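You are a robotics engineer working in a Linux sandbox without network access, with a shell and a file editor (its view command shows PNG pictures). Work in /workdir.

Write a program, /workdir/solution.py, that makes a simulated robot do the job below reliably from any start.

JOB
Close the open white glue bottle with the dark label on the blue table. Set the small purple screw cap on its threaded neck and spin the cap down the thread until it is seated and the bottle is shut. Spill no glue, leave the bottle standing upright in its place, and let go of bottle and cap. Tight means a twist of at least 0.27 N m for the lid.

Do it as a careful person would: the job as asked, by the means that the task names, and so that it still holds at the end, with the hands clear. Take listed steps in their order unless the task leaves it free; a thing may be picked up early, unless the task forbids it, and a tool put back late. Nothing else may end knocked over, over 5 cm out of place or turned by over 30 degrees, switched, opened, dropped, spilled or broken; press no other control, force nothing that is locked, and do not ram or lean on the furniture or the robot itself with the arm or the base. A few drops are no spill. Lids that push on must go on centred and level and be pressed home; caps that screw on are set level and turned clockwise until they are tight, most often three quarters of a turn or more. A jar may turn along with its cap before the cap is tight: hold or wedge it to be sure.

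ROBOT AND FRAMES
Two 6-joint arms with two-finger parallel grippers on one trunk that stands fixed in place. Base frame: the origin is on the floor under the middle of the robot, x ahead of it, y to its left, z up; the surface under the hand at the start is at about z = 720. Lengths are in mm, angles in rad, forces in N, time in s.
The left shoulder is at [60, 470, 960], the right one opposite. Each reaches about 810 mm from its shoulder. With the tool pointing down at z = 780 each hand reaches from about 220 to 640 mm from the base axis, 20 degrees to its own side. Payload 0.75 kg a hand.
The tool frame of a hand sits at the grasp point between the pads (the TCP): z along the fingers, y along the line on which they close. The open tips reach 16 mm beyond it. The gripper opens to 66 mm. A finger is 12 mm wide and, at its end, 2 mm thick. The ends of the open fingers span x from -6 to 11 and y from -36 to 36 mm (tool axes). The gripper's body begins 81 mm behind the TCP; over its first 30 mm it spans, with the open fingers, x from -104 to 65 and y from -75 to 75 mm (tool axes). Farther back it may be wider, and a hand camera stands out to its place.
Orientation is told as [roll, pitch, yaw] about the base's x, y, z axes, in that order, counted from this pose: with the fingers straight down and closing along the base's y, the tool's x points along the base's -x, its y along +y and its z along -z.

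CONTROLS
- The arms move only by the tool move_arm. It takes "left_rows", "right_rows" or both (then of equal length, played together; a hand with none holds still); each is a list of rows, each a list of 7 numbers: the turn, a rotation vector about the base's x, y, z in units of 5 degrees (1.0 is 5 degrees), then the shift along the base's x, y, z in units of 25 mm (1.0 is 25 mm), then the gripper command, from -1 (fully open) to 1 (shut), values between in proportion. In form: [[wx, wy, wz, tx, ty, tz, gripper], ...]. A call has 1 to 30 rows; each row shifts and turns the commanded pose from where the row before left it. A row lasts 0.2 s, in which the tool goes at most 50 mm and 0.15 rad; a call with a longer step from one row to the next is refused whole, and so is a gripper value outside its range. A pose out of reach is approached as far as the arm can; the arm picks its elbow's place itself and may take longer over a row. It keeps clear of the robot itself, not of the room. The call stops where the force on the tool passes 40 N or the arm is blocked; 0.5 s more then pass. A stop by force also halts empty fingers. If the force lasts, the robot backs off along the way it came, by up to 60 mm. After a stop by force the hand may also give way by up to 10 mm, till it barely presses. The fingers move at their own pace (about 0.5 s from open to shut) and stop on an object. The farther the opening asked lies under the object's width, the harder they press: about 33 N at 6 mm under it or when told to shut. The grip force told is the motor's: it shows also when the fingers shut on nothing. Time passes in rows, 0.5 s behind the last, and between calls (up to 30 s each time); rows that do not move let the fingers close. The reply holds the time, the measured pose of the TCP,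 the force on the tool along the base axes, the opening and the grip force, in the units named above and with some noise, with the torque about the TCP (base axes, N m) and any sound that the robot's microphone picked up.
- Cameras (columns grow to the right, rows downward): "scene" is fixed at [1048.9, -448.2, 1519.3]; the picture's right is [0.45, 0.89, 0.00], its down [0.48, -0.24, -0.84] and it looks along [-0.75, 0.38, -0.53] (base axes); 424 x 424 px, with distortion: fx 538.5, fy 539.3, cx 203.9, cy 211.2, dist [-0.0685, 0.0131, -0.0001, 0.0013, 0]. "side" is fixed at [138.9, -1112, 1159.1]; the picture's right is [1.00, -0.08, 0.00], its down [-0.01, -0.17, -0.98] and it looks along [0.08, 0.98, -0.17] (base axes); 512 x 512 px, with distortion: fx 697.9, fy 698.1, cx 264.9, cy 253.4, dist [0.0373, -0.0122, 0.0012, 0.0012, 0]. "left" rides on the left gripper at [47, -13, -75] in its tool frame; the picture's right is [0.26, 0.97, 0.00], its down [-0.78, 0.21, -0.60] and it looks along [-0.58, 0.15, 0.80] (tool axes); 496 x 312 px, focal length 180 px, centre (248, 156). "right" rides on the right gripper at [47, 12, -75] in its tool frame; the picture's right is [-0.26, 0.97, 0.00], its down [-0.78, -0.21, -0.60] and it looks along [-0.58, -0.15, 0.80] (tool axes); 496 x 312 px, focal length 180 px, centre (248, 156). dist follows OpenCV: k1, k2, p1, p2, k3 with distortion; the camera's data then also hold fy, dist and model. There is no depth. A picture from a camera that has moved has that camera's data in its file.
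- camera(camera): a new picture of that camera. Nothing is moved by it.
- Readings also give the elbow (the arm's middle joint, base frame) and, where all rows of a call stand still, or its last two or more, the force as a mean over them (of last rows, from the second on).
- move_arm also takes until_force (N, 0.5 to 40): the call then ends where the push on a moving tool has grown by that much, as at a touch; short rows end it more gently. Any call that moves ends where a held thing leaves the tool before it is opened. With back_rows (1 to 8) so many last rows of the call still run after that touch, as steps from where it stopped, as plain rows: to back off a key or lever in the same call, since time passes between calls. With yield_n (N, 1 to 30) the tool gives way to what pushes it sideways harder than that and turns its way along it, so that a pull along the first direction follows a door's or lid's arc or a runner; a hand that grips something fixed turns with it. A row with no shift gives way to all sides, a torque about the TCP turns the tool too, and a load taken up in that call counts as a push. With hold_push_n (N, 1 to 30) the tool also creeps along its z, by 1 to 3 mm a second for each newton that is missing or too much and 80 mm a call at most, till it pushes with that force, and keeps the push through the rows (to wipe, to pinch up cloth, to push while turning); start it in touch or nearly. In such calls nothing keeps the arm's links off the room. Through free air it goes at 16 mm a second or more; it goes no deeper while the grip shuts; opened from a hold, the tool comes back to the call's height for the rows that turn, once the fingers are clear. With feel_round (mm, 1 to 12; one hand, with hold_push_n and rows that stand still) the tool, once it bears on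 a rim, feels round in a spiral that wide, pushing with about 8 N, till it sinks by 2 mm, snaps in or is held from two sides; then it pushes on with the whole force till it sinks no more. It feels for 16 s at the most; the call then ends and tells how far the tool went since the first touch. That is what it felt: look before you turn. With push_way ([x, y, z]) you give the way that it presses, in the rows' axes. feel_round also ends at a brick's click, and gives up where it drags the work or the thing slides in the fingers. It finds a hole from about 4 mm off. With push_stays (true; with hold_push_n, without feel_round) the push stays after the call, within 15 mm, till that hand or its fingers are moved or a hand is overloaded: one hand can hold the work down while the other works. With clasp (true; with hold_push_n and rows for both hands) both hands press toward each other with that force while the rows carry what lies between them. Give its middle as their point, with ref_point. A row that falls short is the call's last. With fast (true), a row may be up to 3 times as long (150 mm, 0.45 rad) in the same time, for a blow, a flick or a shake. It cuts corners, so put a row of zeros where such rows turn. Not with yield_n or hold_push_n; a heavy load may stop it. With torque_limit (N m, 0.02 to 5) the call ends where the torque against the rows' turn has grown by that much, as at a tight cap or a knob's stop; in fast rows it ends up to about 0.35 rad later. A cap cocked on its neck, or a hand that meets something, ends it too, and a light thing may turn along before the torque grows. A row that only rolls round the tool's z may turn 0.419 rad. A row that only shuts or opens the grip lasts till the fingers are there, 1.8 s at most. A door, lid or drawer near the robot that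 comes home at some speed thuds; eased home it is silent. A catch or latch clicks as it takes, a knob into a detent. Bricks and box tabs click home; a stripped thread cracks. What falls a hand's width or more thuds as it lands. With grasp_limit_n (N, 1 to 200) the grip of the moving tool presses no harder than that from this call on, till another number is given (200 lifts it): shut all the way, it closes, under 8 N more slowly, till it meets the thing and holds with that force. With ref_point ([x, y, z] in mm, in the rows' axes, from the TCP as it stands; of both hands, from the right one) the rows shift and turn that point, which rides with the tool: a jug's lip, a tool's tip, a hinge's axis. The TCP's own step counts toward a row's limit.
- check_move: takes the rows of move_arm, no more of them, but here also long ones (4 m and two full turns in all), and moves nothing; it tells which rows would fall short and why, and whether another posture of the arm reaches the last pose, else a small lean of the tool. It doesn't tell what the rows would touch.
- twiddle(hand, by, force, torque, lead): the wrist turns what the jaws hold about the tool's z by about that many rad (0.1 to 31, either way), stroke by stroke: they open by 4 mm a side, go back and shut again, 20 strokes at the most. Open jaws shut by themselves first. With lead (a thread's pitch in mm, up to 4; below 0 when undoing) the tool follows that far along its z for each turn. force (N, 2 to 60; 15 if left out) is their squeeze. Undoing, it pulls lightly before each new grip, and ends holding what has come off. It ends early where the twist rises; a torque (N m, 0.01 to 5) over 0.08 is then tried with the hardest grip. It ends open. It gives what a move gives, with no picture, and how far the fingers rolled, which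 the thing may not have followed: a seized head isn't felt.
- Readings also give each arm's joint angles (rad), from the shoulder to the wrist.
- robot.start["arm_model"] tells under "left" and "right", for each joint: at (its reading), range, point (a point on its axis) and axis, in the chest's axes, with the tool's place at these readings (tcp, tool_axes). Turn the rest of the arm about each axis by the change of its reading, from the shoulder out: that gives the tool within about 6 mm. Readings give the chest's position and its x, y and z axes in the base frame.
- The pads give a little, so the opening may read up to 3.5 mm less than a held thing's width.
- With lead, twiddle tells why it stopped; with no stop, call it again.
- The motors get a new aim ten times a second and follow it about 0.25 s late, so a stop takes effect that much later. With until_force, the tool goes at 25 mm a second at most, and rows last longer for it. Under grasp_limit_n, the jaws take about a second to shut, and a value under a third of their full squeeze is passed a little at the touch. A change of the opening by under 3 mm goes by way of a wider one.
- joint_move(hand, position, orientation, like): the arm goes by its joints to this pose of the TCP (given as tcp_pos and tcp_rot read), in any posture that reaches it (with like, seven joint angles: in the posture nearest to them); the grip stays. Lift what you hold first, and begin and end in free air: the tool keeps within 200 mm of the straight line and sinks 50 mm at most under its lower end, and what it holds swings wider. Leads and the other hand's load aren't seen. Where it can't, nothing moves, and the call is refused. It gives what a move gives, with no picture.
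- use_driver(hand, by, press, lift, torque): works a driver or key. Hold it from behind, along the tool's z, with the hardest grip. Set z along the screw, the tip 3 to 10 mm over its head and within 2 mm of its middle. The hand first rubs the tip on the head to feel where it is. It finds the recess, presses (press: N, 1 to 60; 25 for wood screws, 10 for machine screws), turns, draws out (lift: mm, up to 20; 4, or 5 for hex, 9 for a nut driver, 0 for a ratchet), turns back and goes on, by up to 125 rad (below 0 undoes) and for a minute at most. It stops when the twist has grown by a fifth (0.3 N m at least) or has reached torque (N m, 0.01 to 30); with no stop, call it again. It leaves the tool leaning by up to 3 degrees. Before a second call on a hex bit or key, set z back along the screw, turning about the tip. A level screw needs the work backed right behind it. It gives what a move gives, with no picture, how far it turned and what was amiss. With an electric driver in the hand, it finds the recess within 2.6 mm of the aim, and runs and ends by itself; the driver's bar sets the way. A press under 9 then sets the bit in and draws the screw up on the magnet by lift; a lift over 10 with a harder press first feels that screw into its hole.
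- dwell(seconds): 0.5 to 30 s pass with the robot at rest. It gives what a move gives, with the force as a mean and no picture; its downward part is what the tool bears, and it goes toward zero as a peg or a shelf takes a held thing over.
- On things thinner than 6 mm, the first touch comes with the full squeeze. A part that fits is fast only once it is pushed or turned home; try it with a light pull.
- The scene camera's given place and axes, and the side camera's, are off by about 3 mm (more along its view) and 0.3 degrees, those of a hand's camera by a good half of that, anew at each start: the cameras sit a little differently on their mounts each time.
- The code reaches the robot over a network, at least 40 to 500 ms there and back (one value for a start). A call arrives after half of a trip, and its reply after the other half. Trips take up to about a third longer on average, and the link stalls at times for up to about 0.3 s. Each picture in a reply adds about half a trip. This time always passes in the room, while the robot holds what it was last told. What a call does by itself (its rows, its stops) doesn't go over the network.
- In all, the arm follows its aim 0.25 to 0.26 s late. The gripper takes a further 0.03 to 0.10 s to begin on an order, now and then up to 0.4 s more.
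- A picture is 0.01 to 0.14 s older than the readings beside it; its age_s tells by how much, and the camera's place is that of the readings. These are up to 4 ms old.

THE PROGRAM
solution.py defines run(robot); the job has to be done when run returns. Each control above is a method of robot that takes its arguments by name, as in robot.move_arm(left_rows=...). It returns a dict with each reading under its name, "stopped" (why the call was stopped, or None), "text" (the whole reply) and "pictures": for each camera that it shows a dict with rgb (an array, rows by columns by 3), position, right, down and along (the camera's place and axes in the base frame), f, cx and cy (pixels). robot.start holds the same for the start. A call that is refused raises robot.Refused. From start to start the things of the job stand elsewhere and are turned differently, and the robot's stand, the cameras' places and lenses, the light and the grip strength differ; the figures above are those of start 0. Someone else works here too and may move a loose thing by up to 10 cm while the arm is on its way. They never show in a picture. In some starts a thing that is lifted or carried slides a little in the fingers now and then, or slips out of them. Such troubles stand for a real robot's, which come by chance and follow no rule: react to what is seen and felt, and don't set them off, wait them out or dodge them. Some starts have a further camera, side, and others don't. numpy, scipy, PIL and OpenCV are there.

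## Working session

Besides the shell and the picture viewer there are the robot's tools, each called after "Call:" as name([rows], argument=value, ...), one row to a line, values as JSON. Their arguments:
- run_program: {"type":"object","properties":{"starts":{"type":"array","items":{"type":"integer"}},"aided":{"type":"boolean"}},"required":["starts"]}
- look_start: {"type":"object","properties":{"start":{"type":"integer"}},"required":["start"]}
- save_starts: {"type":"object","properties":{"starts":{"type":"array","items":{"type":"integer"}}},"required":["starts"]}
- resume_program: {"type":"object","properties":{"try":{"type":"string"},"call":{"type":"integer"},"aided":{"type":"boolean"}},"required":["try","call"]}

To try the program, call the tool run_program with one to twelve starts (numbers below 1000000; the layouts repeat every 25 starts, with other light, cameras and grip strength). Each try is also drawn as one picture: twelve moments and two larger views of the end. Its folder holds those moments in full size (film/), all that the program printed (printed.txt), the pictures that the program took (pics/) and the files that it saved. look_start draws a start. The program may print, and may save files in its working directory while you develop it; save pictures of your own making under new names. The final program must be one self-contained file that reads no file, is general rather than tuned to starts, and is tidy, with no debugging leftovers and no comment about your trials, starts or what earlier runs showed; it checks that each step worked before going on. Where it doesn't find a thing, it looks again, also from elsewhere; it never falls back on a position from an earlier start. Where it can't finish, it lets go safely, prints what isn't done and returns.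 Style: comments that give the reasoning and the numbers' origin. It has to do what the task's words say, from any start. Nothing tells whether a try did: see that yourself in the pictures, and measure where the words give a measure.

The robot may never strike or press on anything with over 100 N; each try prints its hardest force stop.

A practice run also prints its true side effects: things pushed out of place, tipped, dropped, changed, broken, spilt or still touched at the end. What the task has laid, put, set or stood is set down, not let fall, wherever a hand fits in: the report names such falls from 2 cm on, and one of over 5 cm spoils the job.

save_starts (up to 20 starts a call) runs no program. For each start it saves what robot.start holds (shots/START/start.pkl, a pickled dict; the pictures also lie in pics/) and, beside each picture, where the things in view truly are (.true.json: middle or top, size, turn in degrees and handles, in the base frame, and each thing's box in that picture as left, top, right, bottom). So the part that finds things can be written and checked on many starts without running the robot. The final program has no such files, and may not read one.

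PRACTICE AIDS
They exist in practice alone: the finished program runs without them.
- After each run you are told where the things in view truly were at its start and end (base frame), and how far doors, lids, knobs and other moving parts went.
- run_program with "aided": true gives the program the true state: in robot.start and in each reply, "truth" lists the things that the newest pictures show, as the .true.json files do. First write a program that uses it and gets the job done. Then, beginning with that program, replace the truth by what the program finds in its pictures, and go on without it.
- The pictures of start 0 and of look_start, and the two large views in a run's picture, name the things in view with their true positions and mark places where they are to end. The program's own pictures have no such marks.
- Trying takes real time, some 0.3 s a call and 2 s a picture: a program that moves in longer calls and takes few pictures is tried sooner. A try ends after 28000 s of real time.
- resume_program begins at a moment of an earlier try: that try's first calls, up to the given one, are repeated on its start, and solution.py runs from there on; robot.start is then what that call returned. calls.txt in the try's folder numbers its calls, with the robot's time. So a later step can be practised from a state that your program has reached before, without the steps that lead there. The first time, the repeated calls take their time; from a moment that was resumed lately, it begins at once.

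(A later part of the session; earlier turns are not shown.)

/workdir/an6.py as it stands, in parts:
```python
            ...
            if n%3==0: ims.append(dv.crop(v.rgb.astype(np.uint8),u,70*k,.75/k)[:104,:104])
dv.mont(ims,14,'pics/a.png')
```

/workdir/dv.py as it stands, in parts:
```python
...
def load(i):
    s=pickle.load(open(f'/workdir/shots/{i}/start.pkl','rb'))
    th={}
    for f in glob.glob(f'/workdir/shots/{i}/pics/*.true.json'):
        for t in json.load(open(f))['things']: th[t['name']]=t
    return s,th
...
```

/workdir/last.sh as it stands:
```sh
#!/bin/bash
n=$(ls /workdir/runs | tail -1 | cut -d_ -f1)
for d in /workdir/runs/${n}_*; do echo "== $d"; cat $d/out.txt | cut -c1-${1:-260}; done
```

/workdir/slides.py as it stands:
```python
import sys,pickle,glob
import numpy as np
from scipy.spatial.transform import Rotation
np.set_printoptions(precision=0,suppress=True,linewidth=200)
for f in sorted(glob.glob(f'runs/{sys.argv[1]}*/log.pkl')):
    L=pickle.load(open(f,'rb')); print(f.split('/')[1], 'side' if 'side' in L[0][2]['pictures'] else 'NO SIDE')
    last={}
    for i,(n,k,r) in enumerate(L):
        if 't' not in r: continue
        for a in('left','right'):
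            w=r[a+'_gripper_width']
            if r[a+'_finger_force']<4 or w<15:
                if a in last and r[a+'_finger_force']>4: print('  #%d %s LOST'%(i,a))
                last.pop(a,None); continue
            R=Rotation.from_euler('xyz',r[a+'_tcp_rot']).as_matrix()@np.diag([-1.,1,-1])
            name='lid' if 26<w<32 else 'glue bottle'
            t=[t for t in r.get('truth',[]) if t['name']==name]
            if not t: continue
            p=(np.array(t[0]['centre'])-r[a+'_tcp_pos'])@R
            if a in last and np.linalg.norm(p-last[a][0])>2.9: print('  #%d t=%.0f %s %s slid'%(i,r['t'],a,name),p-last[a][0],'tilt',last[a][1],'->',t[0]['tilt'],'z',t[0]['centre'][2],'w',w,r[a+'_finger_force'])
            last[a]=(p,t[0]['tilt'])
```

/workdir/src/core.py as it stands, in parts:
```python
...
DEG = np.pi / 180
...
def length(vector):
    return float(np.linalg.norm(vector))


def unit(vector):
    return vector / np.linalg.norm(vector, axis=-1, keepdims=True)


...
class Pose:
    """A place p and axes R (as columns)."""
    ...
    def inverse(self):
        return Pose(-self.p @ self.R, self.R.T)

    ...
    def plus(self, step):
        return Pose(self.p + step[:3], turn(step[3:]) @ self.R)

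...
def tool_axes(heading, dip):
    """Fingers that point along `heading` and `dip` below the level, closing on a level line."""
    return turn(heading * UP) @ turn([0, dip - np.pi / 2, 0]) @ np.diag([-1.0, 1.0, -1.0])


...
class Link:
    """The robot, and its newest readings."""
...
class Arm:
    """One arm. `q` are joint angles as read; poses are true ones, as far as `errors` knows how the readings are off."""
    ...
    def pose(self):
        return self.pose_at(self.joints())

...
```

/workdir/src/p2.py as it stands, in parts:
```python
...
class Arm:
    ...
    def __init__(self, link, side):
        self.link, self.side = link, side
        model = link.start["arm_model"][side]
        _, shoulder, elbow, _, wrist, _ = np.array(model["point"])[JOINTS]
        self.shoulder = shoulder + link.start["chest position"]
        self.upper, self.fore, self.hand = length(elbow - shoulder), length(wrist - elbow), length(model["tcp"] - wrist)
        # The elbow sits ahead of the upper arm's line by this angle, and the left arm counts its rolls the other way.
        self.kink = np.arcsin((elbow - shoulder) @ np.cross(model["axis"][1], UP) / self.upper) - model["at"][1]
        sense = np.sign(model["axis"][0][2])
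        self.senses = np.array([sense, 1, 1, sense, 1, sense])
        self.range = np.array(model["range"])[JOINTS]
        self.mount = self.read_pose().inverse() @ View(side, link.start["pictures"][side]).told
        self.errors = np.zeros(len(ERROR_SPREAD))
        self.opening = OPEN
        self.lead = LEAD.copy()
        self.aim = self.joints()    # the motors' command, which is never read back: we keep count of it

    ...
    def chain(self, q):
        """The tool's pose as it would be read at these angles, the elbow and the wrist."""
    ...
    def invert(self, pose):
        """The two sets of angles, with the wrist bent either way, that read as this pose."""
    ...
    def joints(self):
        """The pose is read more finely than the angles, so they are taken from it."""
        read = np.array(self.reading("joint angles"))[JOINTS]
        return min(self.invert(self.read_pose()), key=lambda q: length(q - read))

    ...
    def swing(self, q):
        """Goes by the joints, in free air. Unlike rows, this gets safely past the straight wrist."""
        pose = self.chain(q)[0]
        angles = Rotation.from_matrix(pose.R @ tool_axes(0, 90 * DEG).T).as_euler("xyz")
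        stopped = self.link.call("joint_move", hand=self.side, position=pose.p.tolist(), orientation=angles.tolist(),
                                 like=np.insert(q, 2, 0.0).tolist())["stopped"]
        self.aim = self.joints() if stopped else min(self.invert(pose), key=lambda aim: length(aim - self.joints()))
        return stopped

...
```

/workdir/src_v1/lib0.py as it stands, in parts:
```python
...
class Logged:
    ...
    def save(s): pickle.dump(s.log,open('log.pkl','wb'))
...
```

Call:
run_program(starts=[6,7,8,9,11,12,13,14,15,16,17,18], aided=true)

```text
start 6: the program ran to its end; ended at 228 s after 168 calls; force stops 0; side effects: none; picture: runs/014_start6/film.png
truly, at the start (base frame, mm): glue bottle middle [294.0, 99.0, 806.0], turned 121.0 degrees; lid middle [410.0, -70.0, 735.0], turned 180.0 degrees; cleaner spray trigger middle [520.0, -340.0, 900.0], turned to -0.0 degrees (shut 0.0, open 20.0)
truly, at the end (base frame, mm): glue bottle middle [294.0, 99.0, 806.0], turned 121.0 degrees; lid middle [294.0, 99.0, 882.0], turned -40.0 degrees; cleaner spray trigger middle [520.0, -340.0, 900.0], turned to -0.0 degrees (shut 0.0, open 20.0); cleaner spray middle [520.0, -370.0, 832.0], turned -90.0 degrees
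truly, parts that move: cleaner spray trigger turns from 0 (shut) to 20 (open) degrees: -0 at the start, -0 to -0 on the way, -0 at the end

start 7: the program ran to its end; ended at 160 s after 111 calls; force stops 0; side effects: none; picture: runs/014_start7/film.png
truly, at the start (base frame, mm): glue bottle middle [298.0, 175.0, 806.0], turned 43.0 degrees; lid middle [410.0, -20.0, 735.0], turned 180.0 degrees; cleaner spray trigger middle [520.0, -290.0, 900.0], turned to -0.0 degrees (shut 0.0, open 20.0); ankle boot middle [638.0, 360.0, 772.0], turned -179.0 degrees; ankle boot middle [648.0, 464.0, 772.0], turned 180.0 degrees
truly, at the end (base frame, mm): glue bottle middle [299.0, 176.0, 806.0], turned 41.0 degrees; lid middle [299.0, 176.0, 882.0], turned -123.0 degrees; cleaner spray trigger middle [520.0, -290.0, 900.0], turned to -0.0 degrees (shut 0.0, open 20.0); cleaner spray middle [520.0, -320.0, 832.0], turned -90.0 degrees; bar of soap middle [510.0, -445.0, 735.0], turned -90.0 degrees
truly, parts that move: cleaner spray trigger turns from 0 (shut) to 20 (open) degrees: -0 at the start, -0 to -0 on the way, -0 at the end

start 8: the program ran to its end; ended at 290 s after 173 calls; force stops 0; side effects: none; picture: runs/014_start8/film.png
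truly, at the start (base frame, mm): glue bottle middle [491.0, 107.0, 806.0], turned 51.0 degrees; lid middle [460.0, -70.0, 735.0], turned 180.0 degrees; cleaner spray trigger middle [570.0, -340.0, 900.0], turned to -0.0 degrees (shut 0.0, open 20.0); cleaner spray middle [570.0, -370.0, 832.0], turned -90.0 degrees
truly, at the end (base frame, mm): glue bottle middle [491.0, 107.0, 806.0], turned 51.0 degrees; lid middle [491.0, 107.0, 882.0], turned -152.0 degrees; cleaner spray trigger middle [570.0, -340.0, 900.0], turned to -0.0 degrees (shut 0.0, open 20.0); cleaner spray middle [570.0, -370.0, 832.0], turned -90.0 degrees
truly, parts that move: cleaner spray trigger turns from 0 (shut) to 20 (open) degrees: -0 at the start, -0 to -0 on the way, -0 at the end

start 9: the program ran to its end; ended at 150 s after 94 calls; force stops 0; side effects: none; picture: runs/014_start9/film.png
truly, at the start (base frame, mm): glue bottle middle [363.0, -65.0, 806.0], turned -88.0 degrees; cleaner spray trigger middle [570.0, -340.0, 900.0], turned to -0.0 degrees (shut 0.0, open 20.0); lid middle [460.0, -70.0, 735.0], turned 180.0 degrees; cleaner spray middle [570.0, -370.0, 832.0], turned -90.0 degrees; bar of soap middle [560.0, -495.0, 735.0], turned -90.0 degrees
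truly, at the end (base frame, mm): glue bottle middle [364.0, -66.0, 806.0], turned -88.0 degrees; lid middle [364.0, -66.0, 882.0], turned -79.0 degrees; cleaner spray trigger middle [570.0, -340.0, 900.0], turned to -0.0 degrees (shut 0.0, open 20.0); cleaner spray middle [570.0, -370.0, 832.0], turned -90.0 degrees
truly, parts that move: cleaner spray trigger turns from 0 (shut) to 20 (open) degrees: -0 at the start, -0 to -0 on the way, -0 at the end

start 11: the program ran to its end; ended at 230 s after 178 calls; force stops 0; side effects: none; picture: runs/014_start11/film.png
truly, at the start (base frame, mm): glue bottle middle [548.0, -25.0, 806.0], turned -8.0 degrees; lid middle [460.0, -70.0, 735.0], turned -180.0 degrees; cleaner spray trigger middle [570.0, -339.0, 900.0], turned to -0.0 degrees (shut 0.0, open 20.0); cleaner spray middle [570.0, -370.0, 832.0], turned -90.0 degrees
truly, at the end (base frame, mm): glue bottle middle [548.0, -25.0, 806.0], turned -9.0 degrees; cleaner spray trigger middle [570.0, -339.0, 900.0], turned to -0.0 degrees (shut 0.0, open 20.0); lid middle [548.0, -25.0, 882.0], turned -27.0 degrees; cleaner spray middle [570.0, -370.0, 832.0], turned -90.0 degrees
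truly, parts that move: cleaner spray trigger turns from 0 (shut) to 20 (open) degrees: -0 at the start, -0 to -0 on the way, -0 at the end; red sandal toe strap end turns from 0 (shut) to 70 (open) degrees: 35 at the start, 35 to 35 on the way, 35 at the end

start 12: the program ran to its end; ended at 235 s after 164 calls; force stops 0; side effects: none; picture: runs/014_start12/film.png
truly, at the start (base frame, mm): glue bottle middle [322.0, -21.0, 806.0], turned -177.0 degrees; cleaner spray trigger middle [570.0, -340.0, 900.0], turned to -0.0 degrees (shut 0.0, open 20.0); lid middle [460.0, -70.0, 735.0], turned 180.0 degrees; cleaner spray middle [570.0, -370.0, 832.0], turned -90.0 degrees
truly, at the end (base frame, mm): glue bottle middle [323.0, -22.0, 806.0], turned -178.0 degrees; lid middle [323.0, -22.0, 882.0], turned 6.0 degrees; cleaner spray trigger middle [570.0, -340.0, 900.0], turned to -0.0 degrees (shut 0.0, open 20.0); cleaner spray middle [570.0, -370.0, 832.0], turned -90.0 degrees
truly, parts that move: cleaner spray trigger turns from 0 (shut) to 20 (open) degrees: -0 at the start, -0 to -0 on the way, -0 at the end

start 13: the program ran to its end; ended at 185 s after 167 calls; force stops 0; side effects: glue was pushed out of place; glue is still touched; glue/cap is still touched; glue/cap was dropped, not set down; picture: runs/014_start13/film.png
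truly, at the start (base frame, mm): glue bottle middle [318.0, 165.0, 806.0], turned 148.0 degrees; lid middle [410.0, -70.0, 735.0], turned 180.0 degrees; cleaner spray trigger middle [520.0, -340.0, 900.0], turned to -0.0 degrees (shut 0.0, open 20.0); cleaner spray middle [520.0, -370.0, 832.0], turned -90.0 degrees; ankle boot middle [638.0, 310.0, 772.0], turned -179.0 degrees; ankle boot middle [648.0, 414.0, 772.0], turned 180.0 degrees
truly, at the end (base frame, mm): glue bottle middle [269.0, -21.0, 807.0], turned 78.0 degrees; lid middle [160.0, -156.0, 848.0], turned 72.0 degrees; cleaner spray trigger middle [520.0, -340.0, 900.0], turned to -0.0 degrees (shut 0.0, open 20.0); cleaner spray middle [520.0, -370.0, 832.0], turned -90.0 degrees
truly, parts that move: cleaner spray trigger turns from 0 (shut) to 20 (open) degrees: -0 at the start, -0 to -0 on the way, -0 at the end
Traceback (most recent call last):
  File "/workdir/src/dev.py", line 33, in devrun
    try: main(robot)
         ~~~~^^^^^^^
  File "solution.py", line 1345, in main
    Job(robot).do()
    ~~~~~~~~~~~~~^^
  File "solution.py", line 1318, in do
    self.bring_to_work()
    ~~~~~~~~~~~~~~~~~~^^
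  File "solution.py", line 1151, in bring_to_work
    raise GiveUp("there is no place where both hands can work")
<run_path>.GiveUp: there is no place where both hands can work

start 14: the program ran to its end; ended at 184 s after 114 calls; force stops 0; side effects: none; picture: runs/014_start14/film.png
truly, at the start (base frame, mm): glue bottle middle [458.0, 179.0, 806.0], turned 39.0 degrees; lid middle [410.0, -70.0, 735.0], turned 180.0 degrees; cleaner spray trigger middle [520.0, -340.0, 900.0], turned to -0.0 degrees (shut 0.0, open 20.0); cleaner spray middle [520.0, -370.0, 832.0], turned -90.0 degrees; ankle boot middle [638.0, 310.0, 772.0], turned -179.0 degrees
truly, at the end (base frame, mm): glue bottle middle [455.0, 175.0, 806.0], turned 37.0 degrees; lid middle [455.0, 175.0, 882.0], turned 67.0 degrees; cleaner spray trigger middle [520.0, -340.0, 900.0], turned to -0.0 degrees (shut 0.0, open 20.0); cleaner spray middle [520.0, -370.0, 832.0], turned -90.0 degrees
truly, parts that move: cleaner spray trigger turns from 0 (shut) to 20 (open) degrees: -0 at the start, -0 to -0 on the way, -0 at the end

start 15: the program ran to its end; ended at 303 s after 178 calls; force stops 0; side effects: none; picture: runs/014_start15/film.png
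truly, at the start (base frame, mm): glue bottle middle [322.0, 1.0, 806.0], turned -180.0 degrees; lid middle [460.0, -120.0, 735.0], turned 180.0 degrees; cleaner spray trigger middle [570.0, -390.0, 900.0], turned to -0.0 degrees (shut 0.0, open 20.0); cleaner spray middle [570.0, -420.0, 832.0], turned -90.0 degrees
truly, at the end (base frame, mm): glue bottle middle [321.0, 0.0, 806.0], turned 177.0 degrees; lid middle [321.0, 0.0, 882.0], turned -23.0 degrees; cleaner spray trigger middle [570.0, -390.0, 900.0], turned to -0.0 degrees (shut 0.0, open 20.0); cleaner spray middle [570.0, -420.0, 832.0], turned -90.0 degrees
truly, parts that move: cleaner spray trigger turns from 0 (shut) to 20 (open) degrees: -0 at the start, -0 to -0 on the way, -0 at the end

start 16: the program ran to its end; ended at 211 s after 168 calls; force stops 0; side effects: none; picture: runs/014_start16/film.png
truly, at the start (base frame, mm): glue bottle middle [302.0, 111.0, 806.0], turned 141.0 degrees; lid middle [360.0, -120.0, 735.0], turned -180.0 degrees; ankle boot middle [588.0, 260.0, 772.0], turned -179.0 degrees; ankle boot middle [598.0, 364.0, 772.0], turned 180.0 degrees; cleaner spray middle [470.0, -420.0, 832.0], turned -90.0 degrees
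truly, at the end (base frame, mm): glue bottle middle [302.0, 108.0, 806.0], turned 141.0 degrees; lid middle [302.0, 108.0, 882.0], turned -6.0 degrees; cleaner spray trigger middle [470.0, -389.0, 900.0], turned to -0.0 degrees (shut 0.0, open 20.0); cleaner spray middle [470.0, -420.0, 832.0], turned -90.0 degrees; ankle boot middle [588.0, 260.0, 772.0], turned -179.0 degrees; ankle boot middle [598.0, 364.0, 772.0], turned 180.0 degrees
truly, parts that move: cleaner spray trigger turns from 0 (shut) to 20 (open) degrees: -0 at the start, -0 to -0 on the way, -0 at the end

start 17: the program ran to its end; ended at 220 s after 170 calls; force stops 0; side effects: none; picture: runs/014_start17/film.png
truly, at the start (base frame, mm): glue bottle middle [448.0, 200.0, 806.0], turned -118.0 degrees; lid middle [460.0, -20.0, 735.0], turned 180.0 degrees; cleaner spray trigger middle [570.0, -290.0, 900.0], turned to -0.0 degrees (shut 0.0, open 20.0); ankle boot middle [688.0, 360.0, 772.0], turned -179.0 degrees; ankle boot middle [698.0, 464.0, 772.0], turned 180.0 degrees; cleaner spray middle [570.0, -320.0, 832.0], turned -90.0 degrees; patent loafer middle [701.0, 570.0, 750.0], turned 178.0 degrees
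truly, at the end (base frame, mm): glue bottle middle [447.0, 202.0, 806.0], turned -117.0 degrees; lid middle [447.0, 202.0, 882.0], turned -136.0 degrees; cleaner spray trigger middle [570.0, -290.0, 900.0], turned to -0.0 degrees (shut 0.0, open 20.0); cleaner spray middle [570.0, -320.0, 832.0], turned -90.0 degrees
truly, parts that move: cleaner spray trigger turns from 0 (shut) to 20 (open) degrees: -0 at the start, -0 to -0 on the way, -0 at the end

start 18: the program ran to its end; ended at 195 s after 109 calls; force stops 0; side effects: none; picture: runs/014_start18/film.png
truly, at the start (base frame, mm): glue bottle middle [317.0, 115.0, 806.0], turned 82.0 degrees; lid middle [410.0, -70.0, 735.0], turned -180.0 degrees; cleaner spray trigger middle [520.0, -339.0, 900.0], turned to -0.0 degrees (shut 0.0, open 20.0); cleaner spray middle [520.0, -370.0, 832.0], turned -90.0 degrees; ankle boot middle [638.0, 310.0, 772.0], turned -179.0 degrees
truly, at the end (base frame, mm): glue bottle middle [319.0, 114.0, 806.0], turned 80.0 degrees; lid middle [319.0, 114.0, 882.0], turned -85.0 degrees; cleaner spray trigger middle [520.0, -339.0, 900.0], turned to -0.0 degrees (shut 0.0, open 20.0); cleaner spray middle [520.0, -370.0, 832.0], turned -90.0 degrees
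truly, parts that move: cleaner spray trigger turns from 0 (shut) to 20 (open) degrees: -0 at the start, -0 to -0 on the way, -0 at the end
```

```bash
cd /workdir; grep -E "==|EVENT|STOPPED|refused|Trace|reach|sound|GiveUp|Error" <(./last.sh 160) | grep -v "it sank"; python3 slides.py 014
```

```text
== /workdir/runs/014_start11
== /workdir/runs/014_start12
== /workdir/runs/014_start13
   #122 EVENT lid [ 280. -459.  952.] -> [ 257. -239.  735.] y -163.0 t 90 at t= 140.0
   #124 EVENT lid [ 260. -238.  735.] -> [ 282. -231.  735.] y 17.0 t 90 at t= 141.1
   #151 STOPPED joint_move stopped (right hand): the held thing left the tool; the commanded pose is now the measured one
   #151 EVENT lid [288. -27. 942.] -> [ 160. -156.  848.] y 72.0 t 89 at t= 172.8
Traceback (most recent call last):
<run_path>.GiveUp: there is no place where both hands can work
== /workdir/runs/014_start14
#25 44s refused it found no way there; nothing moved
== /workdir/runs/014_start15
== /workdir/runs/014_start16
   #132 EVENT lid [298. 116. 882.] -> [301. 109. 882.] y -44.0 t 0 at t= 173.0
== /workdir/runs/014_start17
== /workdir/runs/014_start18
== /workdir/runs/014_start6
== /workdir/runs/014_start7
   #60 EVENT lid [412. -20. 735.] -> [408. -25. 775.] y 180.0 t 2 at t= 78.1
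== /workdir/runs/014_start8
== /workdir/runs/014_start9
014_start11 side
  #46 t=54 right glue bottle slid [1. 3. 0.] tilt 1 -> 1 z 811.0 w 23.5 31.9
  #77 t=89 left glue bottle slid [-3. -2. -7.] tilt 0 -> 0 z 812.0 w 38.8 32.0
  #95 t=114 right lid slid [-0.  3. -0.] tilt 0 -> 0 z 945.0 w 28.3 31.0
  #112 t=143 right lid slid [-7.  2. -0.] tilt 0 -> 0 z 884.0 w 28.5 24.9
  #113 t=145 right lid slid [-4.  8. -0.] tilt 0 -> 0 z 884.0 w 28.5 25.1
  #114 t=147 right lid slid [3. 9. 1.] tilt 0 -> 0 z 883.0 w 28.5 24.6
  #115 t=149 right lid slid [ 7.  3. -1.] tilt 0 -> 0 z 883.0 w 28.5 25.0
  #116 t=151 right lid slid [ 8. -3.  0.] tilt 0 -> 0 z 882.0 w 28.5 25.2
  #132 t=181 left glue bottle slid [2. 2. 6.] tilt 0 -> 0 z 816.0 w 38.7 32.4
014_start12 side
  #44 t=59 left glue bottle slid [148. -11. -60.] tilt 0 -> 1 z 807.0 w 23.0 28.7
  #45 t=66 left glue bottle slid [0. 3. 0.] tilt 1 -> 1 z 809.0 w 23.0 28.5
  #51 t=76 left lid slid [-29. 144.  56.] tilt 1 -> 0 z 735.0 w 29.9 8.3
  #107 t=151 right lid slid [ 5. -1. -0.] tilt 0 -> 0 z 884.0 w 28.4 25.0
  #108 t=153 right lid slid [ 3. -3. -1.] tilt 0 -> 0 z 884.0 w 28.4 25.1
  #109 t=155 right lid slid [-0. -5.  0.] tilt 0 -> 0 z 883.0 w 28.4 24.7
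  #110 t=157 right lid slid [-4. -3. -0.] tilt 0 -> 0 z 883.0 w 28.4 24.1
  #111 t=159 right lid slid [-5.  1.  0.] tilt 0 -> 0 z 882.0 w 28.4 25.1
  #152 t=221 right lid slid [5. 4. 0.] tilt 1 -> 0 z 891.0 w 28.4 27.6
014_start13 side
  #42 t=51 left glue bottle slid [-2.  4. -0.] tilt 1 -> 1 z 818.0 w 24.4 29.2
  #71 t=83 left glue bottle slid [12. -0.  4.] tilt 2 -> 1 z 807.0 w 38.6 29.1
  #117 t=136 right lid slid [-4.  6.  1.] tilt 0 -> 8 z 1048.0 w 27.8 28.4
  #121 t=139 right lid slid [-10. -11.  -0.] tilt 8 -> 9 z 952.0 w 27.8 28.8
  #139 t=159 right lid slid [ 166. -120.   80.] tilt 0 -> 89 z 735.0 w 31.5 29.4
  #141 t=161 right lid slid [-0.  3.  0.] tilt 89 -> 89 z 790.0 w 31.5 29.7
  #142 t=164 right lid slid [-1.  6.  2.] tilt 89 -> 89 z 955.0 w 31.5 29.2
  #143 t=167 right lid slid [ 1. -5. -1.] tilt 89 -> 89 z 940.0 w 31.5 29.5
  #151 right LOST
014_start14 side
  #44 t=63 left glue bottle slid [-2.  4. -3.] tilt 1 -> 1 z 817.0 w 38.8 26.9
  #45 t=69 left glue bottle slid [-2. -1. -4.] tilt 1 -> 1 z 814.0 w 38.8 26.9
  #46 t=74 left glue bottle slid [-1. -3. -2.] tilt 1 -> 1 z 814.0 w 38.8 26.9
  #83 t=124 right lid slid [-8. -0.  1.] tilt 0 -> 0 z 884.0 w 28.3 27.3
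  #84 t=126 right lid slid [-6.  6. -1.] tilt 0 -> 0 z 884.0 w 28.3 27.5
  #85 t=128 right lid slid [0. 7. 0.] tilt 0 -> 0 z 883.0 w 28.3 27.2
  #86 t=130 right lid slid [ 5.  6. -1.] tilt 0 -> 1 z 883.0 w 28.3 26.8
  #87 t=132 right lid slid [7. 0. 0.] tilt 1 -> 1 z 882.0 w 28.3 26.7
  #100 t=158 left glue bottle slid [3. 3. 3.] tilt 1 -> 1 z 815.0 w 38.8 27.1
  #101 t=165 left glue bottle slid [ 3. -1.  4.] tilt 1 -> 1 z 815.0 w 38.8 26.6
  #102 t=170 left glue bottle slid [ 0. -2.  2.] tilt 1 -> 1 z 816.0 w 38.8 26.6
014_start15 side
  #46 t=79 left glue bottle slid [-4.  2.  0.] tilt 0 -> 0 z 813.0 w 23.6 27.4
014_start16 side
  #43 t=52 left glue bottle slid [-5.  2. -0.] tilt 0 -> 1 z 819.0 w 23.9 24.2
  #70 t=81 left glue bottle slid [-4. -3.  0.] tilt 0 -> 0 z 811.0 w 38.4 24.0
  #92 t=109 right lid slid [1. 0. 3.] tilt 1 -> 0 z 939.0 w 28.1 24.2
  #127 t=167 left glue bottle slid [ 6.  3. -1.] tilt 1 -> 4 z 815.0 w 38.2 24.0
014_start17 side
  #43 t=54 left glue bottle slid [-7.  0.  1.] tilt 1 -> 1 z 811.0 w 23.6 23.1
  #72 t=86 left glue bottle slid [-2. -3. -5.] tilt 0 -> 1 z 812.0 w 38.6 23.4
  #90 t=109 right lid slid [1. 1. 3.] tilt 2 -> 0 z 944.0 w 28.2 22.6
  #108 t=134 right lid slid [ 3.  1. -0.] tilt 0 -> 0 z 884.0 w 28.6 22.8
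  #109 t=136 right lid slid [ 3. -2.  1.] tilt 0 -> 0 z 883.0 w 28.6 22.7
  #110 t=138 right lid slid [ 0. -3. -1.] tilt 0 -> 0 z 883.0 w 28.6 22.9
  #126 t=171 left glue bottle slid [2. 3. 5.] tilt 0 -> 0 z 820.0 w 38.6 23.3
014_start18 side
  #83 t=145 right lid slid [ 1. -3.  0.] tilt 0 -> 0 z 882.0 w 28.6 24.0
  #97 t=176 left glue bottle slid [ 2. -2. -2.] tilt 0 -> 0 z 816.0 w 38.2 24.3
014_start6 side
  #46 t=61 left glue bottle slid [-5. -1. -1.] tilt 1 -> 0 z 817.0 w 23.7 28.6
  #112 t=147 right lid slid [-5.  2. -0.] tilt 0 -> 0 z 884.0 w 28.5 23.0
  #113 t=150 right lid slid [-3.  5. -1.] tilt 0 -> 0 z 884.0 w 28.5 23.3
  #114 t=152 right lid slid [2. 5. 1.] tilt 0 -> 0 z 883.0 w 28.5 23.5
  #115 t=154 right lid slid [ 5.  3. -1.] tilt 0 -> 0 z 883.0 w 28.5 23.4
  #116 t=156 right lid slid [ 5. -1.  0.] tilt 0 -> 0 z 882.0 w 28.5 22.7
  #130 t=182 left glue bottle slid [2. 1. 2.] tilt 0 -> 1 z 820.0 w 39.0 29.1
014_start7 side
  #42 t=56 left glue bottle slid [ 4.  6. -1.] tilt 2 -> 1 z 811.0 w 39.1 32.1
  #79 t=107 right lid slid [ 4. -1.  1.] tilt 0 -> 0 z 884.0 w 28.2 24.3
  #80 t=109 right lid slid [ 2. -3. -0.] tilt 0 -> 0 z 884.0 w 28.2 24.3
  #81 t=111 right lid slid [-0. -4.  0.] tilt 0 -> 0 z 883.0 w 28.2 24.1
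  #82 t=113 right lid slid [-3. -2. -1.] tilt 0 -> 0 z 883.0 w 28.2 24.1
  #83 t=115 right lid slid [-4.  1.  0.] tilt 0 -> 0 z 882.0 w 28.2 23.9
  #100 t=148 left glue bottle slid [-3. -6.  1.] tilt 1 -> 0 z 818.0 w 39.1 31.5
014_start8 side
  #43 t=72 left glue bottle slid [ 4. -3. -1.] tilt 0 -> 0 z 813.0 w 23.6 32.2
  #160 t=273 left lid slid [-2.  1.  1.] tilt 1 -> 1 z 891.0 w 28.2 31.7
014_start9 side
  #71 t=108 right lid slid [-6.  2.  0.] tilt 1 -> 1 z 884.0 w 28.3 25.2
  #72 t=110 right lid slid [-4.  6. -0.] tilt 1 -> 0 z 884.0 w 28.3 24.6
  #73 t=112 right lid slid [1. 6. 0.] tilt 0 -> 0 z 883.0 w 28.3 24.2
  #74 t=114 right lid slid [6. 3. 0.] tilt 0 -> 0 z 882.0 w 28.3 25.2
  #75 t=116 right lid slid [ 7. -2. -0.] tilt 0 -> 0 z 882.0 w 28.3 24.8
```

```bash
cd /workdir && grep -vE "turn [0-9]|twist|stayed" runs/014_start13/out.txt | cut -c1-160 | sed -n '1,2p;15,62p'; echo; grep -vE "turn [0-9]|twist" runs/014_start12/out.txt | cut -c1-160 | sed -n '2,16p'
```

```text
#24 37s calibrated 12 [490.8 117.8 315.  419.8 150.3 365.3 309.4 528.9 409.7 296.7 483.  393.2] [ 0.5 -0.2  0.  -1.7 -1.5  0.9 -1.4  0.9 -0.2  1.7 -2.1 -0.6] [-
#24 40s found bottle [321.1 168.1 806.5] y149 t0.0 ERR [3.1 3.1 0.5] y1 tt0 cap [412.5 -66.2 735.5] y-9 t0.0 ERR [2.5 3.8 0.5] tt0
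#69 94s work spot bottle [280.  -20.  806.5] y84 t0.0 ERR [ -34.  -183.    -0.5] y-27 tt2
#70 lifted | [320.7 160.4 815.5] z [ 20.4 -52.9] F 5 -2 -19 Tz -0.02 w 39.1 28.4 <410 -70 735 y180 t0> <313 163 815 y111 t2>
#71 carried | [280.5 -26.  818. ] z [ -5.4 -56.5] F -7 11 9 Tz 0.0 w 38.6 29.1 <410 -70 735 y180 t0> <277 -21 807 y81 t1>
#75 set down bottle [283.2 -25.2 806.5] y85 t0.0 ERR [ 6.2 -0.2 -0.5] y4 tt0 | [281.  -29.6 817.8] z [ -5.6 -56.7] F 4 -2 18 Tz -0.05 w 38.6 28.7 <410 -70 735 y
#76 eased | [273.6 -23.5 793.3] z [ -6.2 -56.2] F 3 -3 2 Tz -0.08 w 47.8 0.7 <410 -70 735 y180 t0> <273 -23 807 y79 t0>
#78 regripped | [273.2 -22.6 791.4] z [ -6.  -56.2] F 3 -3 3 Tz -0.06 w 40.2 28.7 <410 -70 735 y180 t0> <269 -22 806 y77 t0>
#81 115s cap look cap [412.9 -65.7 735.5] y0 t0.0 ERR [2.9 4.3 0.5] tt0
#83 117s cap look cap [412.2 -67.  735. ] y1 t0.0 ERR [ 2.2  3.  -0. ] tt0
#85 120s cap look cap [412.4 -67.7 735. ] y-4 t0.0 ERR [ 2.4  2.3 -0. ] tt0
#96 134s sought cap [412.3 -66.2 735.2] y-4 t0.0 ERR [2.3 3.8 0.2] tt0
#96 134s work spot bottle [283.2 -25.2 806.5] y85 t0.0 ERR [14.2 -4.2  0.5] y8 tt0
#99 137s cap look cap [412.5 -66.  735.2] y5 t0.0 ERR [2.5 4.  0.2] tt0
#101 140s cap look cap [412.6 -67.1 735. ] y2 t0.0 ERR [ 2.6  2.9 -0. ] tt0
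#103 142s cap look cap [412.4 -67.9 734.9] y-2 t0.0 ERR [ 2.4  2.1 -0.1] tt0
#106 cap gripped [-1.7  0.2  1.8] cap [412.4 -67.9 735. ] y17 t0.0 ERR [ 2.4  2.1 -0. ] tt0 | [411.5 -69.3 736.8] z [-0.2 -0.1] F 2 4 5 Tz -0.06 w 27.8 28.5 <41
#110 158s in hand [-1.  -0.1  1.4 -0.  -0.  -0. ] cap [282.8 -26.7 939.9] y1 t0.4 ERR [ 1.8  4.3 -0.1] tt0
#110 158s body bottle None true [269.0, -21.0, 807.0]
#110 158s mouth [0.1] bottle [285.6 -24.3 806.5] y85 t0.0 ERR [16.6 -3.3 -0.5] y7 tt0
#112 160s in hand [-1.1 -0.2  1.5 -0.  -0.  -0. ] cap [283.2 -24.4 945. ] y0 t0.2 ERR [ 1.2  4.6 -0. ] tt0
#112 160s body bottle None true [269.0, -21.0, 807.0]
#112 160s mouth [0.1] bottle [284.3 -24.9 806.5] y85 t0.0 ERR [15.3 -3.9 -0.5] y7 tt0
#114 161s in hand [-1.  -0.2  1.4 -0.  -0.  -0. ] cap [282.6 -25.8 940.1] y0 t0.1 ERR [1.6 4.2 0.1] tt0
#114 161s body bottle None true [269.0, -21.0, 807.0]
#114 161s mouth [0.1] bottle [281.7 -23.9 806.5] y85 t0.0 ERR [12.7 -2.9 -0.5] y7 tt0
#116 164s in hand [-1.  -0.2  1.4 -0.  -0.  -0. ] cap [282.7 -25.1 942.8] y1 t0.2 ERR [ 1.7  4.9 -0.2] tt0
#116 164s body bottle None true [269.0, -21.0, 807.0]
#116 164s mouth [0.] bottle [283.3 -24.9 806.5] y85 t0.0 ERR [14.3 -3.9 -0.5] y7 tt0
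#120 173s sought cap [ 281.3 -458.7  735. ] y10 t0.0 ERR [ -20.7 -218.7 -313. ] tt8
#120 173s work spot bottle [283.2 -25.2 806.5] y85 t0.0 ERR [14.2 -4.2 -0.5] y7 tt0
   #122 move_arm {'heard': 'thud, thud'}
   #122 EVENT lid [ 280. -459.  952.] -> [ 257. -239.  735.] y -163.0 t 90 at t= 140.0
#123 177s cap look cap None true [260.0, -238.0, 735.0]
   #124 EVENT lid [ 260. -238.  735.] -> [ 282. -231.  735.] y 17.0 t 90 at t= 141.1
#129 185s sought cap [ 284.7 -227.6  734.8] y-3 t0.0 ERR [ 2.7  3.4 -0.2] tt90
#129 185s work spot bottle [283.2 -25.2 806.5] y85 t0.0 ERR [14.2 -4.2 -0.5] y7 tt0
#132 189s cap look cap [ 284.7 -226.1  734.8] y-21 t0.0 ERR [ 2.7  4.9 -0.2] tt90
#134 192s cap look cap [ 282.6 -228.6  735. ] y-10 t0.0 ERR [0.6 2.4 0. ] tt90
#136 195s cap look cap [ 278.7 -229.4  735. ] y-6 t0.0 ERR [-3.3  1.6  0. ] tt90
#140 cap gripped [-3.7  0.3  4.8] cap [ 280.2 -226.8  735. ] y4 t0.0 ERR [-3.8  1.2  0. ] tt89 | [ 277.9 -229.7  739.8] z [-0.1  0.2] F 2 5 -0 Tz 0.13 w 31.5 29
#144 212s in hand [-0.3 -0.  -0.2 -0.   0.  -0. ] cap [282.7 -25.5 939.5] y-0 t0.3 ERR [-5.3  1.5 -0.5] tt89
#144 212s body bottle None true [269.0, -21.0, 807.0]
#144 212s mouth [0.] bottle [284.4 -24.1 806.5] y85 t0.0 ERR [15.4 -3.1 -0.5] y7 tt0
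#146 214s in hand [-0.4 -0.1 -0.1 -0.   0.  -0. ] cap [283.6 -25.  941.5] y-0 t0.3 ERR [-5.4  2.  -0.5] tt88
#146 214s body bottle None true [269.0, -21.0, 807.0]
#146 214s mouth [0.1] bottle [284.3 -25.1 806.5] y85 t0.0 ERR [15.3 -4.1 -0.5] y7 tt0
#148 215s in hand [-0.3  0.  -0.2 -0.   0.  -0. ] cap [283.2 -24.7 941.7] y-0 t0.2 ERR [-4.8  2.3 -0.3] tt89
#148 215s body bottle None true [269.0, -21.0, 807.0]
#148 215s mouth [0.1] bottle [282.5 -23.7 806.5] y85 t0.0 ERR [13.5 -2.7 -0.5] y7 tt0

#24 40s found bottle [321.4 -19.7 806.5] y2 t0.0 ERR [-0.6  1.3  0.5] y-1 tt0 cap [459.1 -69.4 735.6] y-17 t0.0 ERR [-0.9  0.6  0.6] tt0
#24 41s turn by top bottle [321.4 -19.7 806.5] y-72 t0.0 ERR [-0.6  1.3  0.5] y-75 tt0
#32 54s stayed? bottle [321.1 -20.5 807.3] y2 t0.0 ERR [-0.9  0.5  1.3] y-1 tt0
#37 at top | [321.8 -19.5 879.7] z [0.1 0.4] F 13 -24 1 Tz 0.0 w 65.9 0.0 <460 -70 735 y180 t0> <322 -21 806 y-177 t0>
#41 62s stayed? bottle [321.1 -21.1 807.8] y4 t0.0 ERR [-0.9 -0.1  1.8] y1 tt0
#43 pinched | [321.6 -17.9 878.5] z [0.  0.7] F -0 -2 1 Tz 0.04 w 27.7 27.7 <460 -70 735 y180 t0> <323 -19 807 y-178 t1>
#44 lifted | [321.1 -18.2 884.8] z [-0.2  0.6] F 6 -11 -4 Tz -0.04 w 23.0 28.7 <460 -70 735 y180 t0> <323 -17 807 y172 t1>
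#46 carried | [326.9 -20.  888.1] z [ 0.9 -0.2] F -2 2 -7 Tz 0.05 w 23.0 28.4 <460 -70 735 y180 t0> <330 -20 811 y97 t1>
#50 set down bottle [323.2 -22.3 806.5] y-72 t0.0 ERR [-5.8 -3.3 -0.5] y12 tt1 | [325.1 -19.8 884.4] z [ 1.1 -0.6] F 2 -1 16 Tz 0.01 w 23.0 28.7 <460 -70 735 y1
#59 94s sought bottle [328.4 -17.7 807.3] y-84 t0.0 ERR [-0.6  1.3  1.3] y-0 tt0
#59 94s hold [ 49.1  49.5 106.2 -37.1 -61.6  13.8]
#63 98s stayed? bottle [328.4 -17.2 806.9] y-84 t0.0 ERR [-0.6  1.8  0.9] y-0 tt0
#64 down 13.48 | [328.7 -26.2 920.5] z [  5.4 -56.3] F 0 -3 6 Tz 0.09 w 65.9 0.0 <460 -70 735 y180 t0> <329 -19 806 y96 t0>
#67 103s stayed? bottle [328.4 -17.2 806.9] y-84 t0.0 ERR [-0.6  1.8  0.9] y-0 tt0
#68 down 2.58 | [331.2 -25.7 810.4] z [  5.6 -56.5] F -8 8 10 Tz -0.01 w 65.9 0.1 <460 -70 735 y180 t0> <329 -19 806 y96 t0>
```

```bash
cd /workdir && cat > seg.py <<'EOF'
import sys,pickle,glob
import numpy as np
np.set_printoptions(precision=1,suppress=True,linewidth=200)
L=pickle.load(open(glob.glob(f'runs/{sys.argv[1]}/log.pkl')[0],'rb')); a=sys.argv[2]
for i in range(int(sys.argv[3]),int(sys.argv[4])+1):
    n,k,r=L[i]
    if 't' not in r or n=='camera': continue
    print('#%d %s %d t=%.1f'%(i,n[:5],len(k.get(a+'_rows',[])),r['t']),np.array(r[a+'_tcp_pos']),'F',np.round(r[a+'_contact_force']),'w',r[a+'_gripper_width'],r[a+'_finger_force'],{x:y for x,y in k.items() if x in('grasp_limit_n','hold_push_n')} or '',*['<%d %d %d y%d t%d>'%(*t['centre'],t['yaw'],t['tilt']) for t in r.get('truth',[]) if t['name'] in('lid','glue bottle')])
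EOF
python3 seg.py 014_start7 right 55 64; python3 seg.py 013_start1 left 39 46; python3 seg.py 013_start1 left 97 103;  python3 seg.py 014_start16 right 88 94; python3 - <<'EOF'
import pickle
L=pickle.load(open('/workdir/runs/014_start7/log.pkl','rb'))
print(L[60][2]['truth'][:2])
EOF
```

```text
#55 move_ 7 t=72.2 [408.7 -15.4 739. ] F [-12. -14.   7.] w 52.0 0.0  <268 -21 807 y69 t1> <410 -20 735 y180 t0>
#57 move_ 2 t=75.0 [409.9 -12.7 739.2] F [2. 1. 6.] w 28.9 9.1 {'grasp_limit_n': 7} <268 -21 807 y69 t1> <412 -20 735 y180 t0>
#58 move_ 2 t=76.1 [409.9 -12.7 739.2] F [3. 2. 4.] w 28.6 31.8 {'grasp_limit_n': 200} <268 -21 807 y69 t1> <412 -20 735 y180 t0>
#60 move_ 6 t=78.1 [406.2 -18.1 779.3] F [-2. -1. -9.] w 29.2 0.0  <268 -21 807 y69 t1> <408 -25 775 y180 t2>
#61 move_ 12 t=81.1 [407.2 -17.9 957.3] F [ 9. 10. -4.] w 28.6 32.1  <268 -21 807 y69 t1> <409 -25 953 y180 t1>
#62 move_ 10 t=83.8 [261.6 -14.  945. ] F [10. 17. -0.] w 28.6 32.4  <268 -21 807 y69 t1> <264 -22 940 y180 t0>
#64 move_ 4 t=85.4 [264.2 -13.5 927. ] F [1. 3. 7.] w 27.9 31.1  <268 -21 807 y69 t1> <266 -21 922 y168 t0>
#39 move_ 2 t=47.6 [474.5 117.3 804.7] F [-3.  4.  6.] w 38.4 31.6 {'grasp_limit_n': 200} <463 99 806 y10 t0> <460 -120 735 y180 t0>
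#40 move_ 4 t=49.0 [472.2 121.6 805.2] F [  8. -13. -12.] w 38.4 31.4  <461 103 807 y10 t1> <460 -120 735 y180 t0>
#41 move_ 4 t=50.5 [473.2 119.3 807.3] F [-2.  4. -9.] w 38.4 30.9  <462 101 809 y10 t1> <460 -120 735 y180 t0>
#42 move_ 3 t=51.7 [474.4 117.  811.4] F [  4.  -7. -13.] w 38.4 31.1  <463 99 813 y10 t0> <460 -120 735 y180 t0>
#43 move_ 30 t=58.4 [389.9 -11.4 818.8] F [  5. -10. -15.] w 39.1 32.8  <371 -21 807 y-44 t3> <460 -120 735 y180 t0>
#44 move_ 11 t=61.2 [340.4 -36.9 820.5] F [  4. -10. -13.] w 39.1 33.2  <321 -42 808 y-62 t3> <460 -120 735 y180 t0>
#45 move_ 3 t=62.5 [342.2 -39.4 819.4] F [-3. 10. 11.] w 38.8 33.3  <323 -45 807 y-62 t2> <460 -120 735 y180 t0>
#46 move_ 5 t=64.2 [342.7 -40.2 819.3] F [-4.  8. 14.] w 38.8 32.8  <323 -45 807 y-62 t2> <460 -120 735 y180 t0>
#97 move_ 4 t=144.5 [334.3 -33.1 801.1] F [  6. -10. -18.] w 39.4 32.0  <317 -42 809 y-65 t1> <318 -43 884 y-78 t1>
#98 move_ 4 t=146.0 [335.7 -36.2 806.6] F [ -2.   2. -12.] w 39.4 32.0  <318 -45 815 y-65 t0> <318 -45 890 y-78 t0>
#99 move_ 30 t=152.6 [447.9  66.7 793.3] F [-5.  9.  7.] w 39.1 30.9  <436 50 807 y-9 t0> <436 50 882 y-22 t0>
#100 move_ 11 t=155.5 [466.5 117.5 792. ] F [-5.  9.  8.] w 39.1 29.8  <458 100 807 y10 t1> <458 99 882 y-4 t1>
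#101 move_ 3 t=156.7 [471.6 116.2 799.7] F [-3.  4. -1.] w 39.4 31.5  <464 98 807 y10 t2> <464 95 882 y-3 t2>
#102 move_ 4 t=158.1 [472.1 115.3 799.3] F [-0.  6. 16.] w 39.4 31.0  <464 98 807 y9 t2> <464 95 882 y-4 t2>
#103 move_ 4 t=159.6 [472.2 115.4 799.2] F [ 1. -1. 15.] w 39.4 30.8  <464 98 807 y9 t2> <464 96 882 y-4 t2>
#88 move_ 2 t=101.9 [ 361.6 -118.7  743.1] F [ 6.  7. -1.] w 28.1 24.0 {'grasp_limit_n': 200} <239 -3 807 y64 t0> <360 -119 736 y180 t0>
#90 move_ 6 t=103.8 [ 361.1 -119.   795.7] F [-2. -1. -8.] w 28.1 24.4  <239 -3 807 y64 t0> <360 -120 789 y-180 t0>
#91 move_ 11 t=106.5 [ 362.  -119.2  963.1] F [ 0. -0. -7.] w 28.1 24.5  <239 -3 807 y64 t0> <361 -120 957 y180 t1>
#92 move_ 11 t=109.3 [240.8   1.3 948.3] F [ -7. -20.  -4.] w 28.1 24.2  <239 -3 807 y64 t0> <239 0 939 y178 t0>
#94 move_ 4 t=110.9 [240.   -0.6 928.9] F [1. 3. 5.] w 28.1 24.4  <239 -3 807 y64 t0> <239 -2 920 y178 t1>
[{'name': 'glue bottle', 'centre': [268.0, -21.0, 807.0], 'size': [66.0, 42.0, 173.0], 'yaw': 69.0, 'tilt': 1, 'foot_top_z': [720.0, 894.0]}, {'name': 'lid', 'centre': [408.0, -25.0, 775.0], 'size': [30.0, 30.0, 30.0], 'yaw': 180.0, 'tilt': 2, 'foot_top_z': [760.0, 791.0]}]
```

```bash
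cd /workdir && cat > slides.py <<'EOF'
import sys,pickle,glob,re
sys.path.insert(0,'src')
from core import *
np.set_printoptions(precision=0,suppress=True,linewidth=200)
def load(d):
    L=pickle.load(open(d+'/log.pkl','rb'))
    class R: start=L[0][2]
    link=Link(R); arms={s:Arm(link,s) for s in('left','right')}
    try: E=pickle.load(open(d+'/errors.pkl','rb'))
    except Exception:
        line=[l for l in open(d+'/out.txt') if 'calibrated' in l][0]
        E=[np.array(g.split(),float) for g in re.findall(r'\[([^\]]*)\]',line)[1:3]]
        E=[np.r_[e[:6]*DEG,e[6:],0,0,0] for e in E]
    for a,e in zip(arms.values(),E): a.errors=e
    return L,link,arms
if __name__=='__main__':
  for d in sorted(sum([glob.glob(f'runs/{g}*') for g in sys.argv[1:]],[])):
    L,link,arms=load(d); last={}
    for i,(n,k,r) in enumerate(L):
        if 't' not in r: continue
        link.last=r
        for a,arm in arms.items():
            w=r[a+'_gripper_width']
            if n=='move_arm' and a+'_rows' in k: arm.opening=33*(1-k[a+'_rows'][-1][6])
            if arm.opening>1 or w<15:
                if a in last and arm.opening<1: print(d[5:],'#%d %s LOST'%(i,a))
                last.pop(a,None); continue
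            P=arm.pose(); T={t['name']:t for t in r.get('truth',[])}
            name='lid' if 'lid' in T and length(T['lid']['centre']-P.p)<25 else 'glue bottle'
            if r[a+'_finger_force']<4: print(d[5:],'#%d'%i,a,'force',r[a+'_finger_force'],w)
            if name not in T: continue
            t=T[name]; p=P.inverse()@np.array(t['centre'])
            if a in last and length(p-last[a][0])>3.9: print(d[5:],'#%d t=%.0f %s %s slid'%(i,r['t'],a,name),p-last[a][0],'tilt',last[a][1],'->',t['tilt'],'z',last[a][2],'->',t['centre'][2],'w',w,r[a+'_finger_force'])
            last[a]=(p,t['tilt'],t['centre'][2])
EOF
python3 slides.py 011 013 014
```

```text
013_start1 #43 t=58 left glue bottle slid [8. 1. 4.] tilt 0 -> 3 z 813.0 -> 807.0 w 39.1 32.8
013_start1 #99 t=153 left glue bottle slid [-0. -2. -4.] tilt 0 -> 0 z 815.0 -> 807.0 w 39.1 30.9
013_start1 #101 t=157 left glue bottle slid [ 8. -1.  2.] tilt 1 -> 2 z 807.0 -> 807.0 w 39.4 31.5
013_start4 #46 t=70 left glue bottle slid [4. 6. 0.] tilt 0 -> 0 z 817.0 -> 814.0 w 23.0 26.8
013_start4 #75 t=112 left glue bottle slid [ 4.  7. -8.] tilt 0 -> 4 z 815.0 -> 810.0 w 38.1 27.4
013_start4 #124 t=218 right lid slid [-3.  3.  1.] tilt 0 -> 0 z 883.0 -> 882.0 w 28.6 24.8
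013_start4 #143 t=254 left glue bottle slid [17. -1.  3.] tilt 0 -> 0 z 807.0 -> 807.0 w 39.2 26.5
013_start4 #144 t=261 left glue bottle slid [-3. -6.  5.] tilt 0 -> 1 z 807.0 -> 807.0 w 39.2 26.8
013_start4 #178 t=315 left lid slid [-4. -7.  0.] tilt 0 -> 0 z 895.0 -> 889.0 w 28.1 27.4
014_start11 #115 t=149 right lid slid [ 3. -3. -1.] tilt 0 -> 0 z 883.0 -> 883.0 w 28.5 25.0
014_start11 #116 t=151 right lid slid [ 1. -4.  0.] tilt 0 -> 0 z 883.0 -> 882.0 w 28.5 25.2
014_start12 #44 t=59 left glue bottle slid [0. 2. 6.] tilt 1 -> 1 z 807.0 -> 807.0 w 23.0 28.7
014_start13 #71 t=83 left glue bottle slid [10.  2.  2.] tilt 2 -> 1 z 815.0 -> 807.0 w 38.6 29.1
014_start13 #121 t=139 right lid slid [-1.  4.  1.] tilt 8 -> 9 z 1048.0 -> 952.0 w 27.8 28.8
014_start13 #151 right LOST
014_start14 #83 t=124 right lid slid [-4.  2.  1.] tilt 0 -> 0 z 885.0 -> 884.0 w 28.3 27.3
014_start14 #84 t=126 right lid slid [-1.  4. -1.] tilt 0 -> 0 z 884.0 -> 884.0 w 28.3 27.5
014_start14 #86 t=130 right lid slid [ 4.  1. -1.] tilt 0 -> 1 z 883.0 -> 883.0 w 28.3 26.8
014_start16 #127 t=167 left glue bottle slid [ 3.  0. -3.] tilt 1 -> 4 z 815.0 -> 815.0 w 38.2 24.0
014_start7 #60 right force 0.0 29.2
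014_start9 #71 t=108 right lid slid [-0.  4.  0.] tilt 1 -> 1 z 885.0 -> 884.0 w 28.3 25.2
```

```bash
cd /workdir && cat > an9.py <<'EOF'
from slides import *
import matplotlib; matplotlib.use('Agg'); import matplotlib.pyplot as plt
rows=[]
for di,d in enumerate(sorted(glob.glob('runs/013*')+glob.glob('runs/014*'))):
    L,link,arms=load(d)
    for side,arm in arms.items():
        cmd=None; qp=None
        for i,(n,k,r) in enumerate(L):
            if 't' not in r: continue
            link.last=r; q=arm.joints(); prev=None
            if n=='move_arm' and side+'_rows' in k and cmd is not None:
                seq=[cmd]
                for row in k[side+'_rows']:
                    if any(row[:6]): cmd=cmd.plus(np.r_[np.array(row[3:6])*25,np.array(row[:3])*5*DEG]); seq.append(cmd)
                if r['stopped'] or 'hold_push_n' in k or any('reach' in a for a in r): cmd=None
                elif len(seq)>3: prev=seq[-3]
            elif n=='joint_move' and k['hand']==side:
                cmd=Pose(k['position'],Rotation.from_euler('xyz',k['orientation']).as_matrix()@tool_axes(0,90*DEG))
            if cmd is not None and prev is not None:
                c=min(arm.invert(cmd),key=lambda a:length(a-q)); c0=min(arm.invert(prev),key=lambda a:length(a-q))
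                tool,e,w=arm.chain(q); u=unit((w-arm.shoulder)*[1,1,0])
                held=r[side+'_finger_force']>4
                rows.append(np.r_[di*2+(side=='left'),held*r[side+'_gripper_width'],(e-arm.shoulder)@u,(w-arm.shoulder)@u,(tool.p-arm.shoulder)@u,(c-q)*1000,(c-c0)*1000,(q-qp)*1000])
            qp=q
D=np.array(rows); np.save('/tmp/leads.npy',D)
f,ax=plt.subplots(2,3,figsize=(13,7))
for j,a in enumerate(ax.ravel()):
    x={1:0.75*D[:,3]+0.25*D[:,4],2:0.7*D[:,3]+0.3*D[:,4]-D[:,2]}.get(j,D[:,4]-D[:,3])
    for s,col in((1,'b'),(-1,'r')):
        m=(s*D[:,11+j]>4)&(s*D[:,17+j]>6)
        a.plot(x[m&(D[:,1]==0)],D[m&(D[:,1]==0),5+j],col+'.',ms=3); a.plot(x[m&(D[:,1]>0)],D[m&(D[:,1]>0),5+j],col+'x',ms=3,alpha=.4)
    a.set_title(str(j)); a.grid()
plt.tight_layout(); plt.savefig('pics/a.png',dpi=80)
EOF
python3 an9.py
```

```text
Traceback (most recent call last):
  File "/workdir/an9.py", line 2, in <module>
    import matplotlib; matplotlib.use('Agg'); import matplotlib.pyplot as plt
    ^^^^^^^^^^^^^^^^^
ModuleNotFoundError: No module named 'matplotlib'
```

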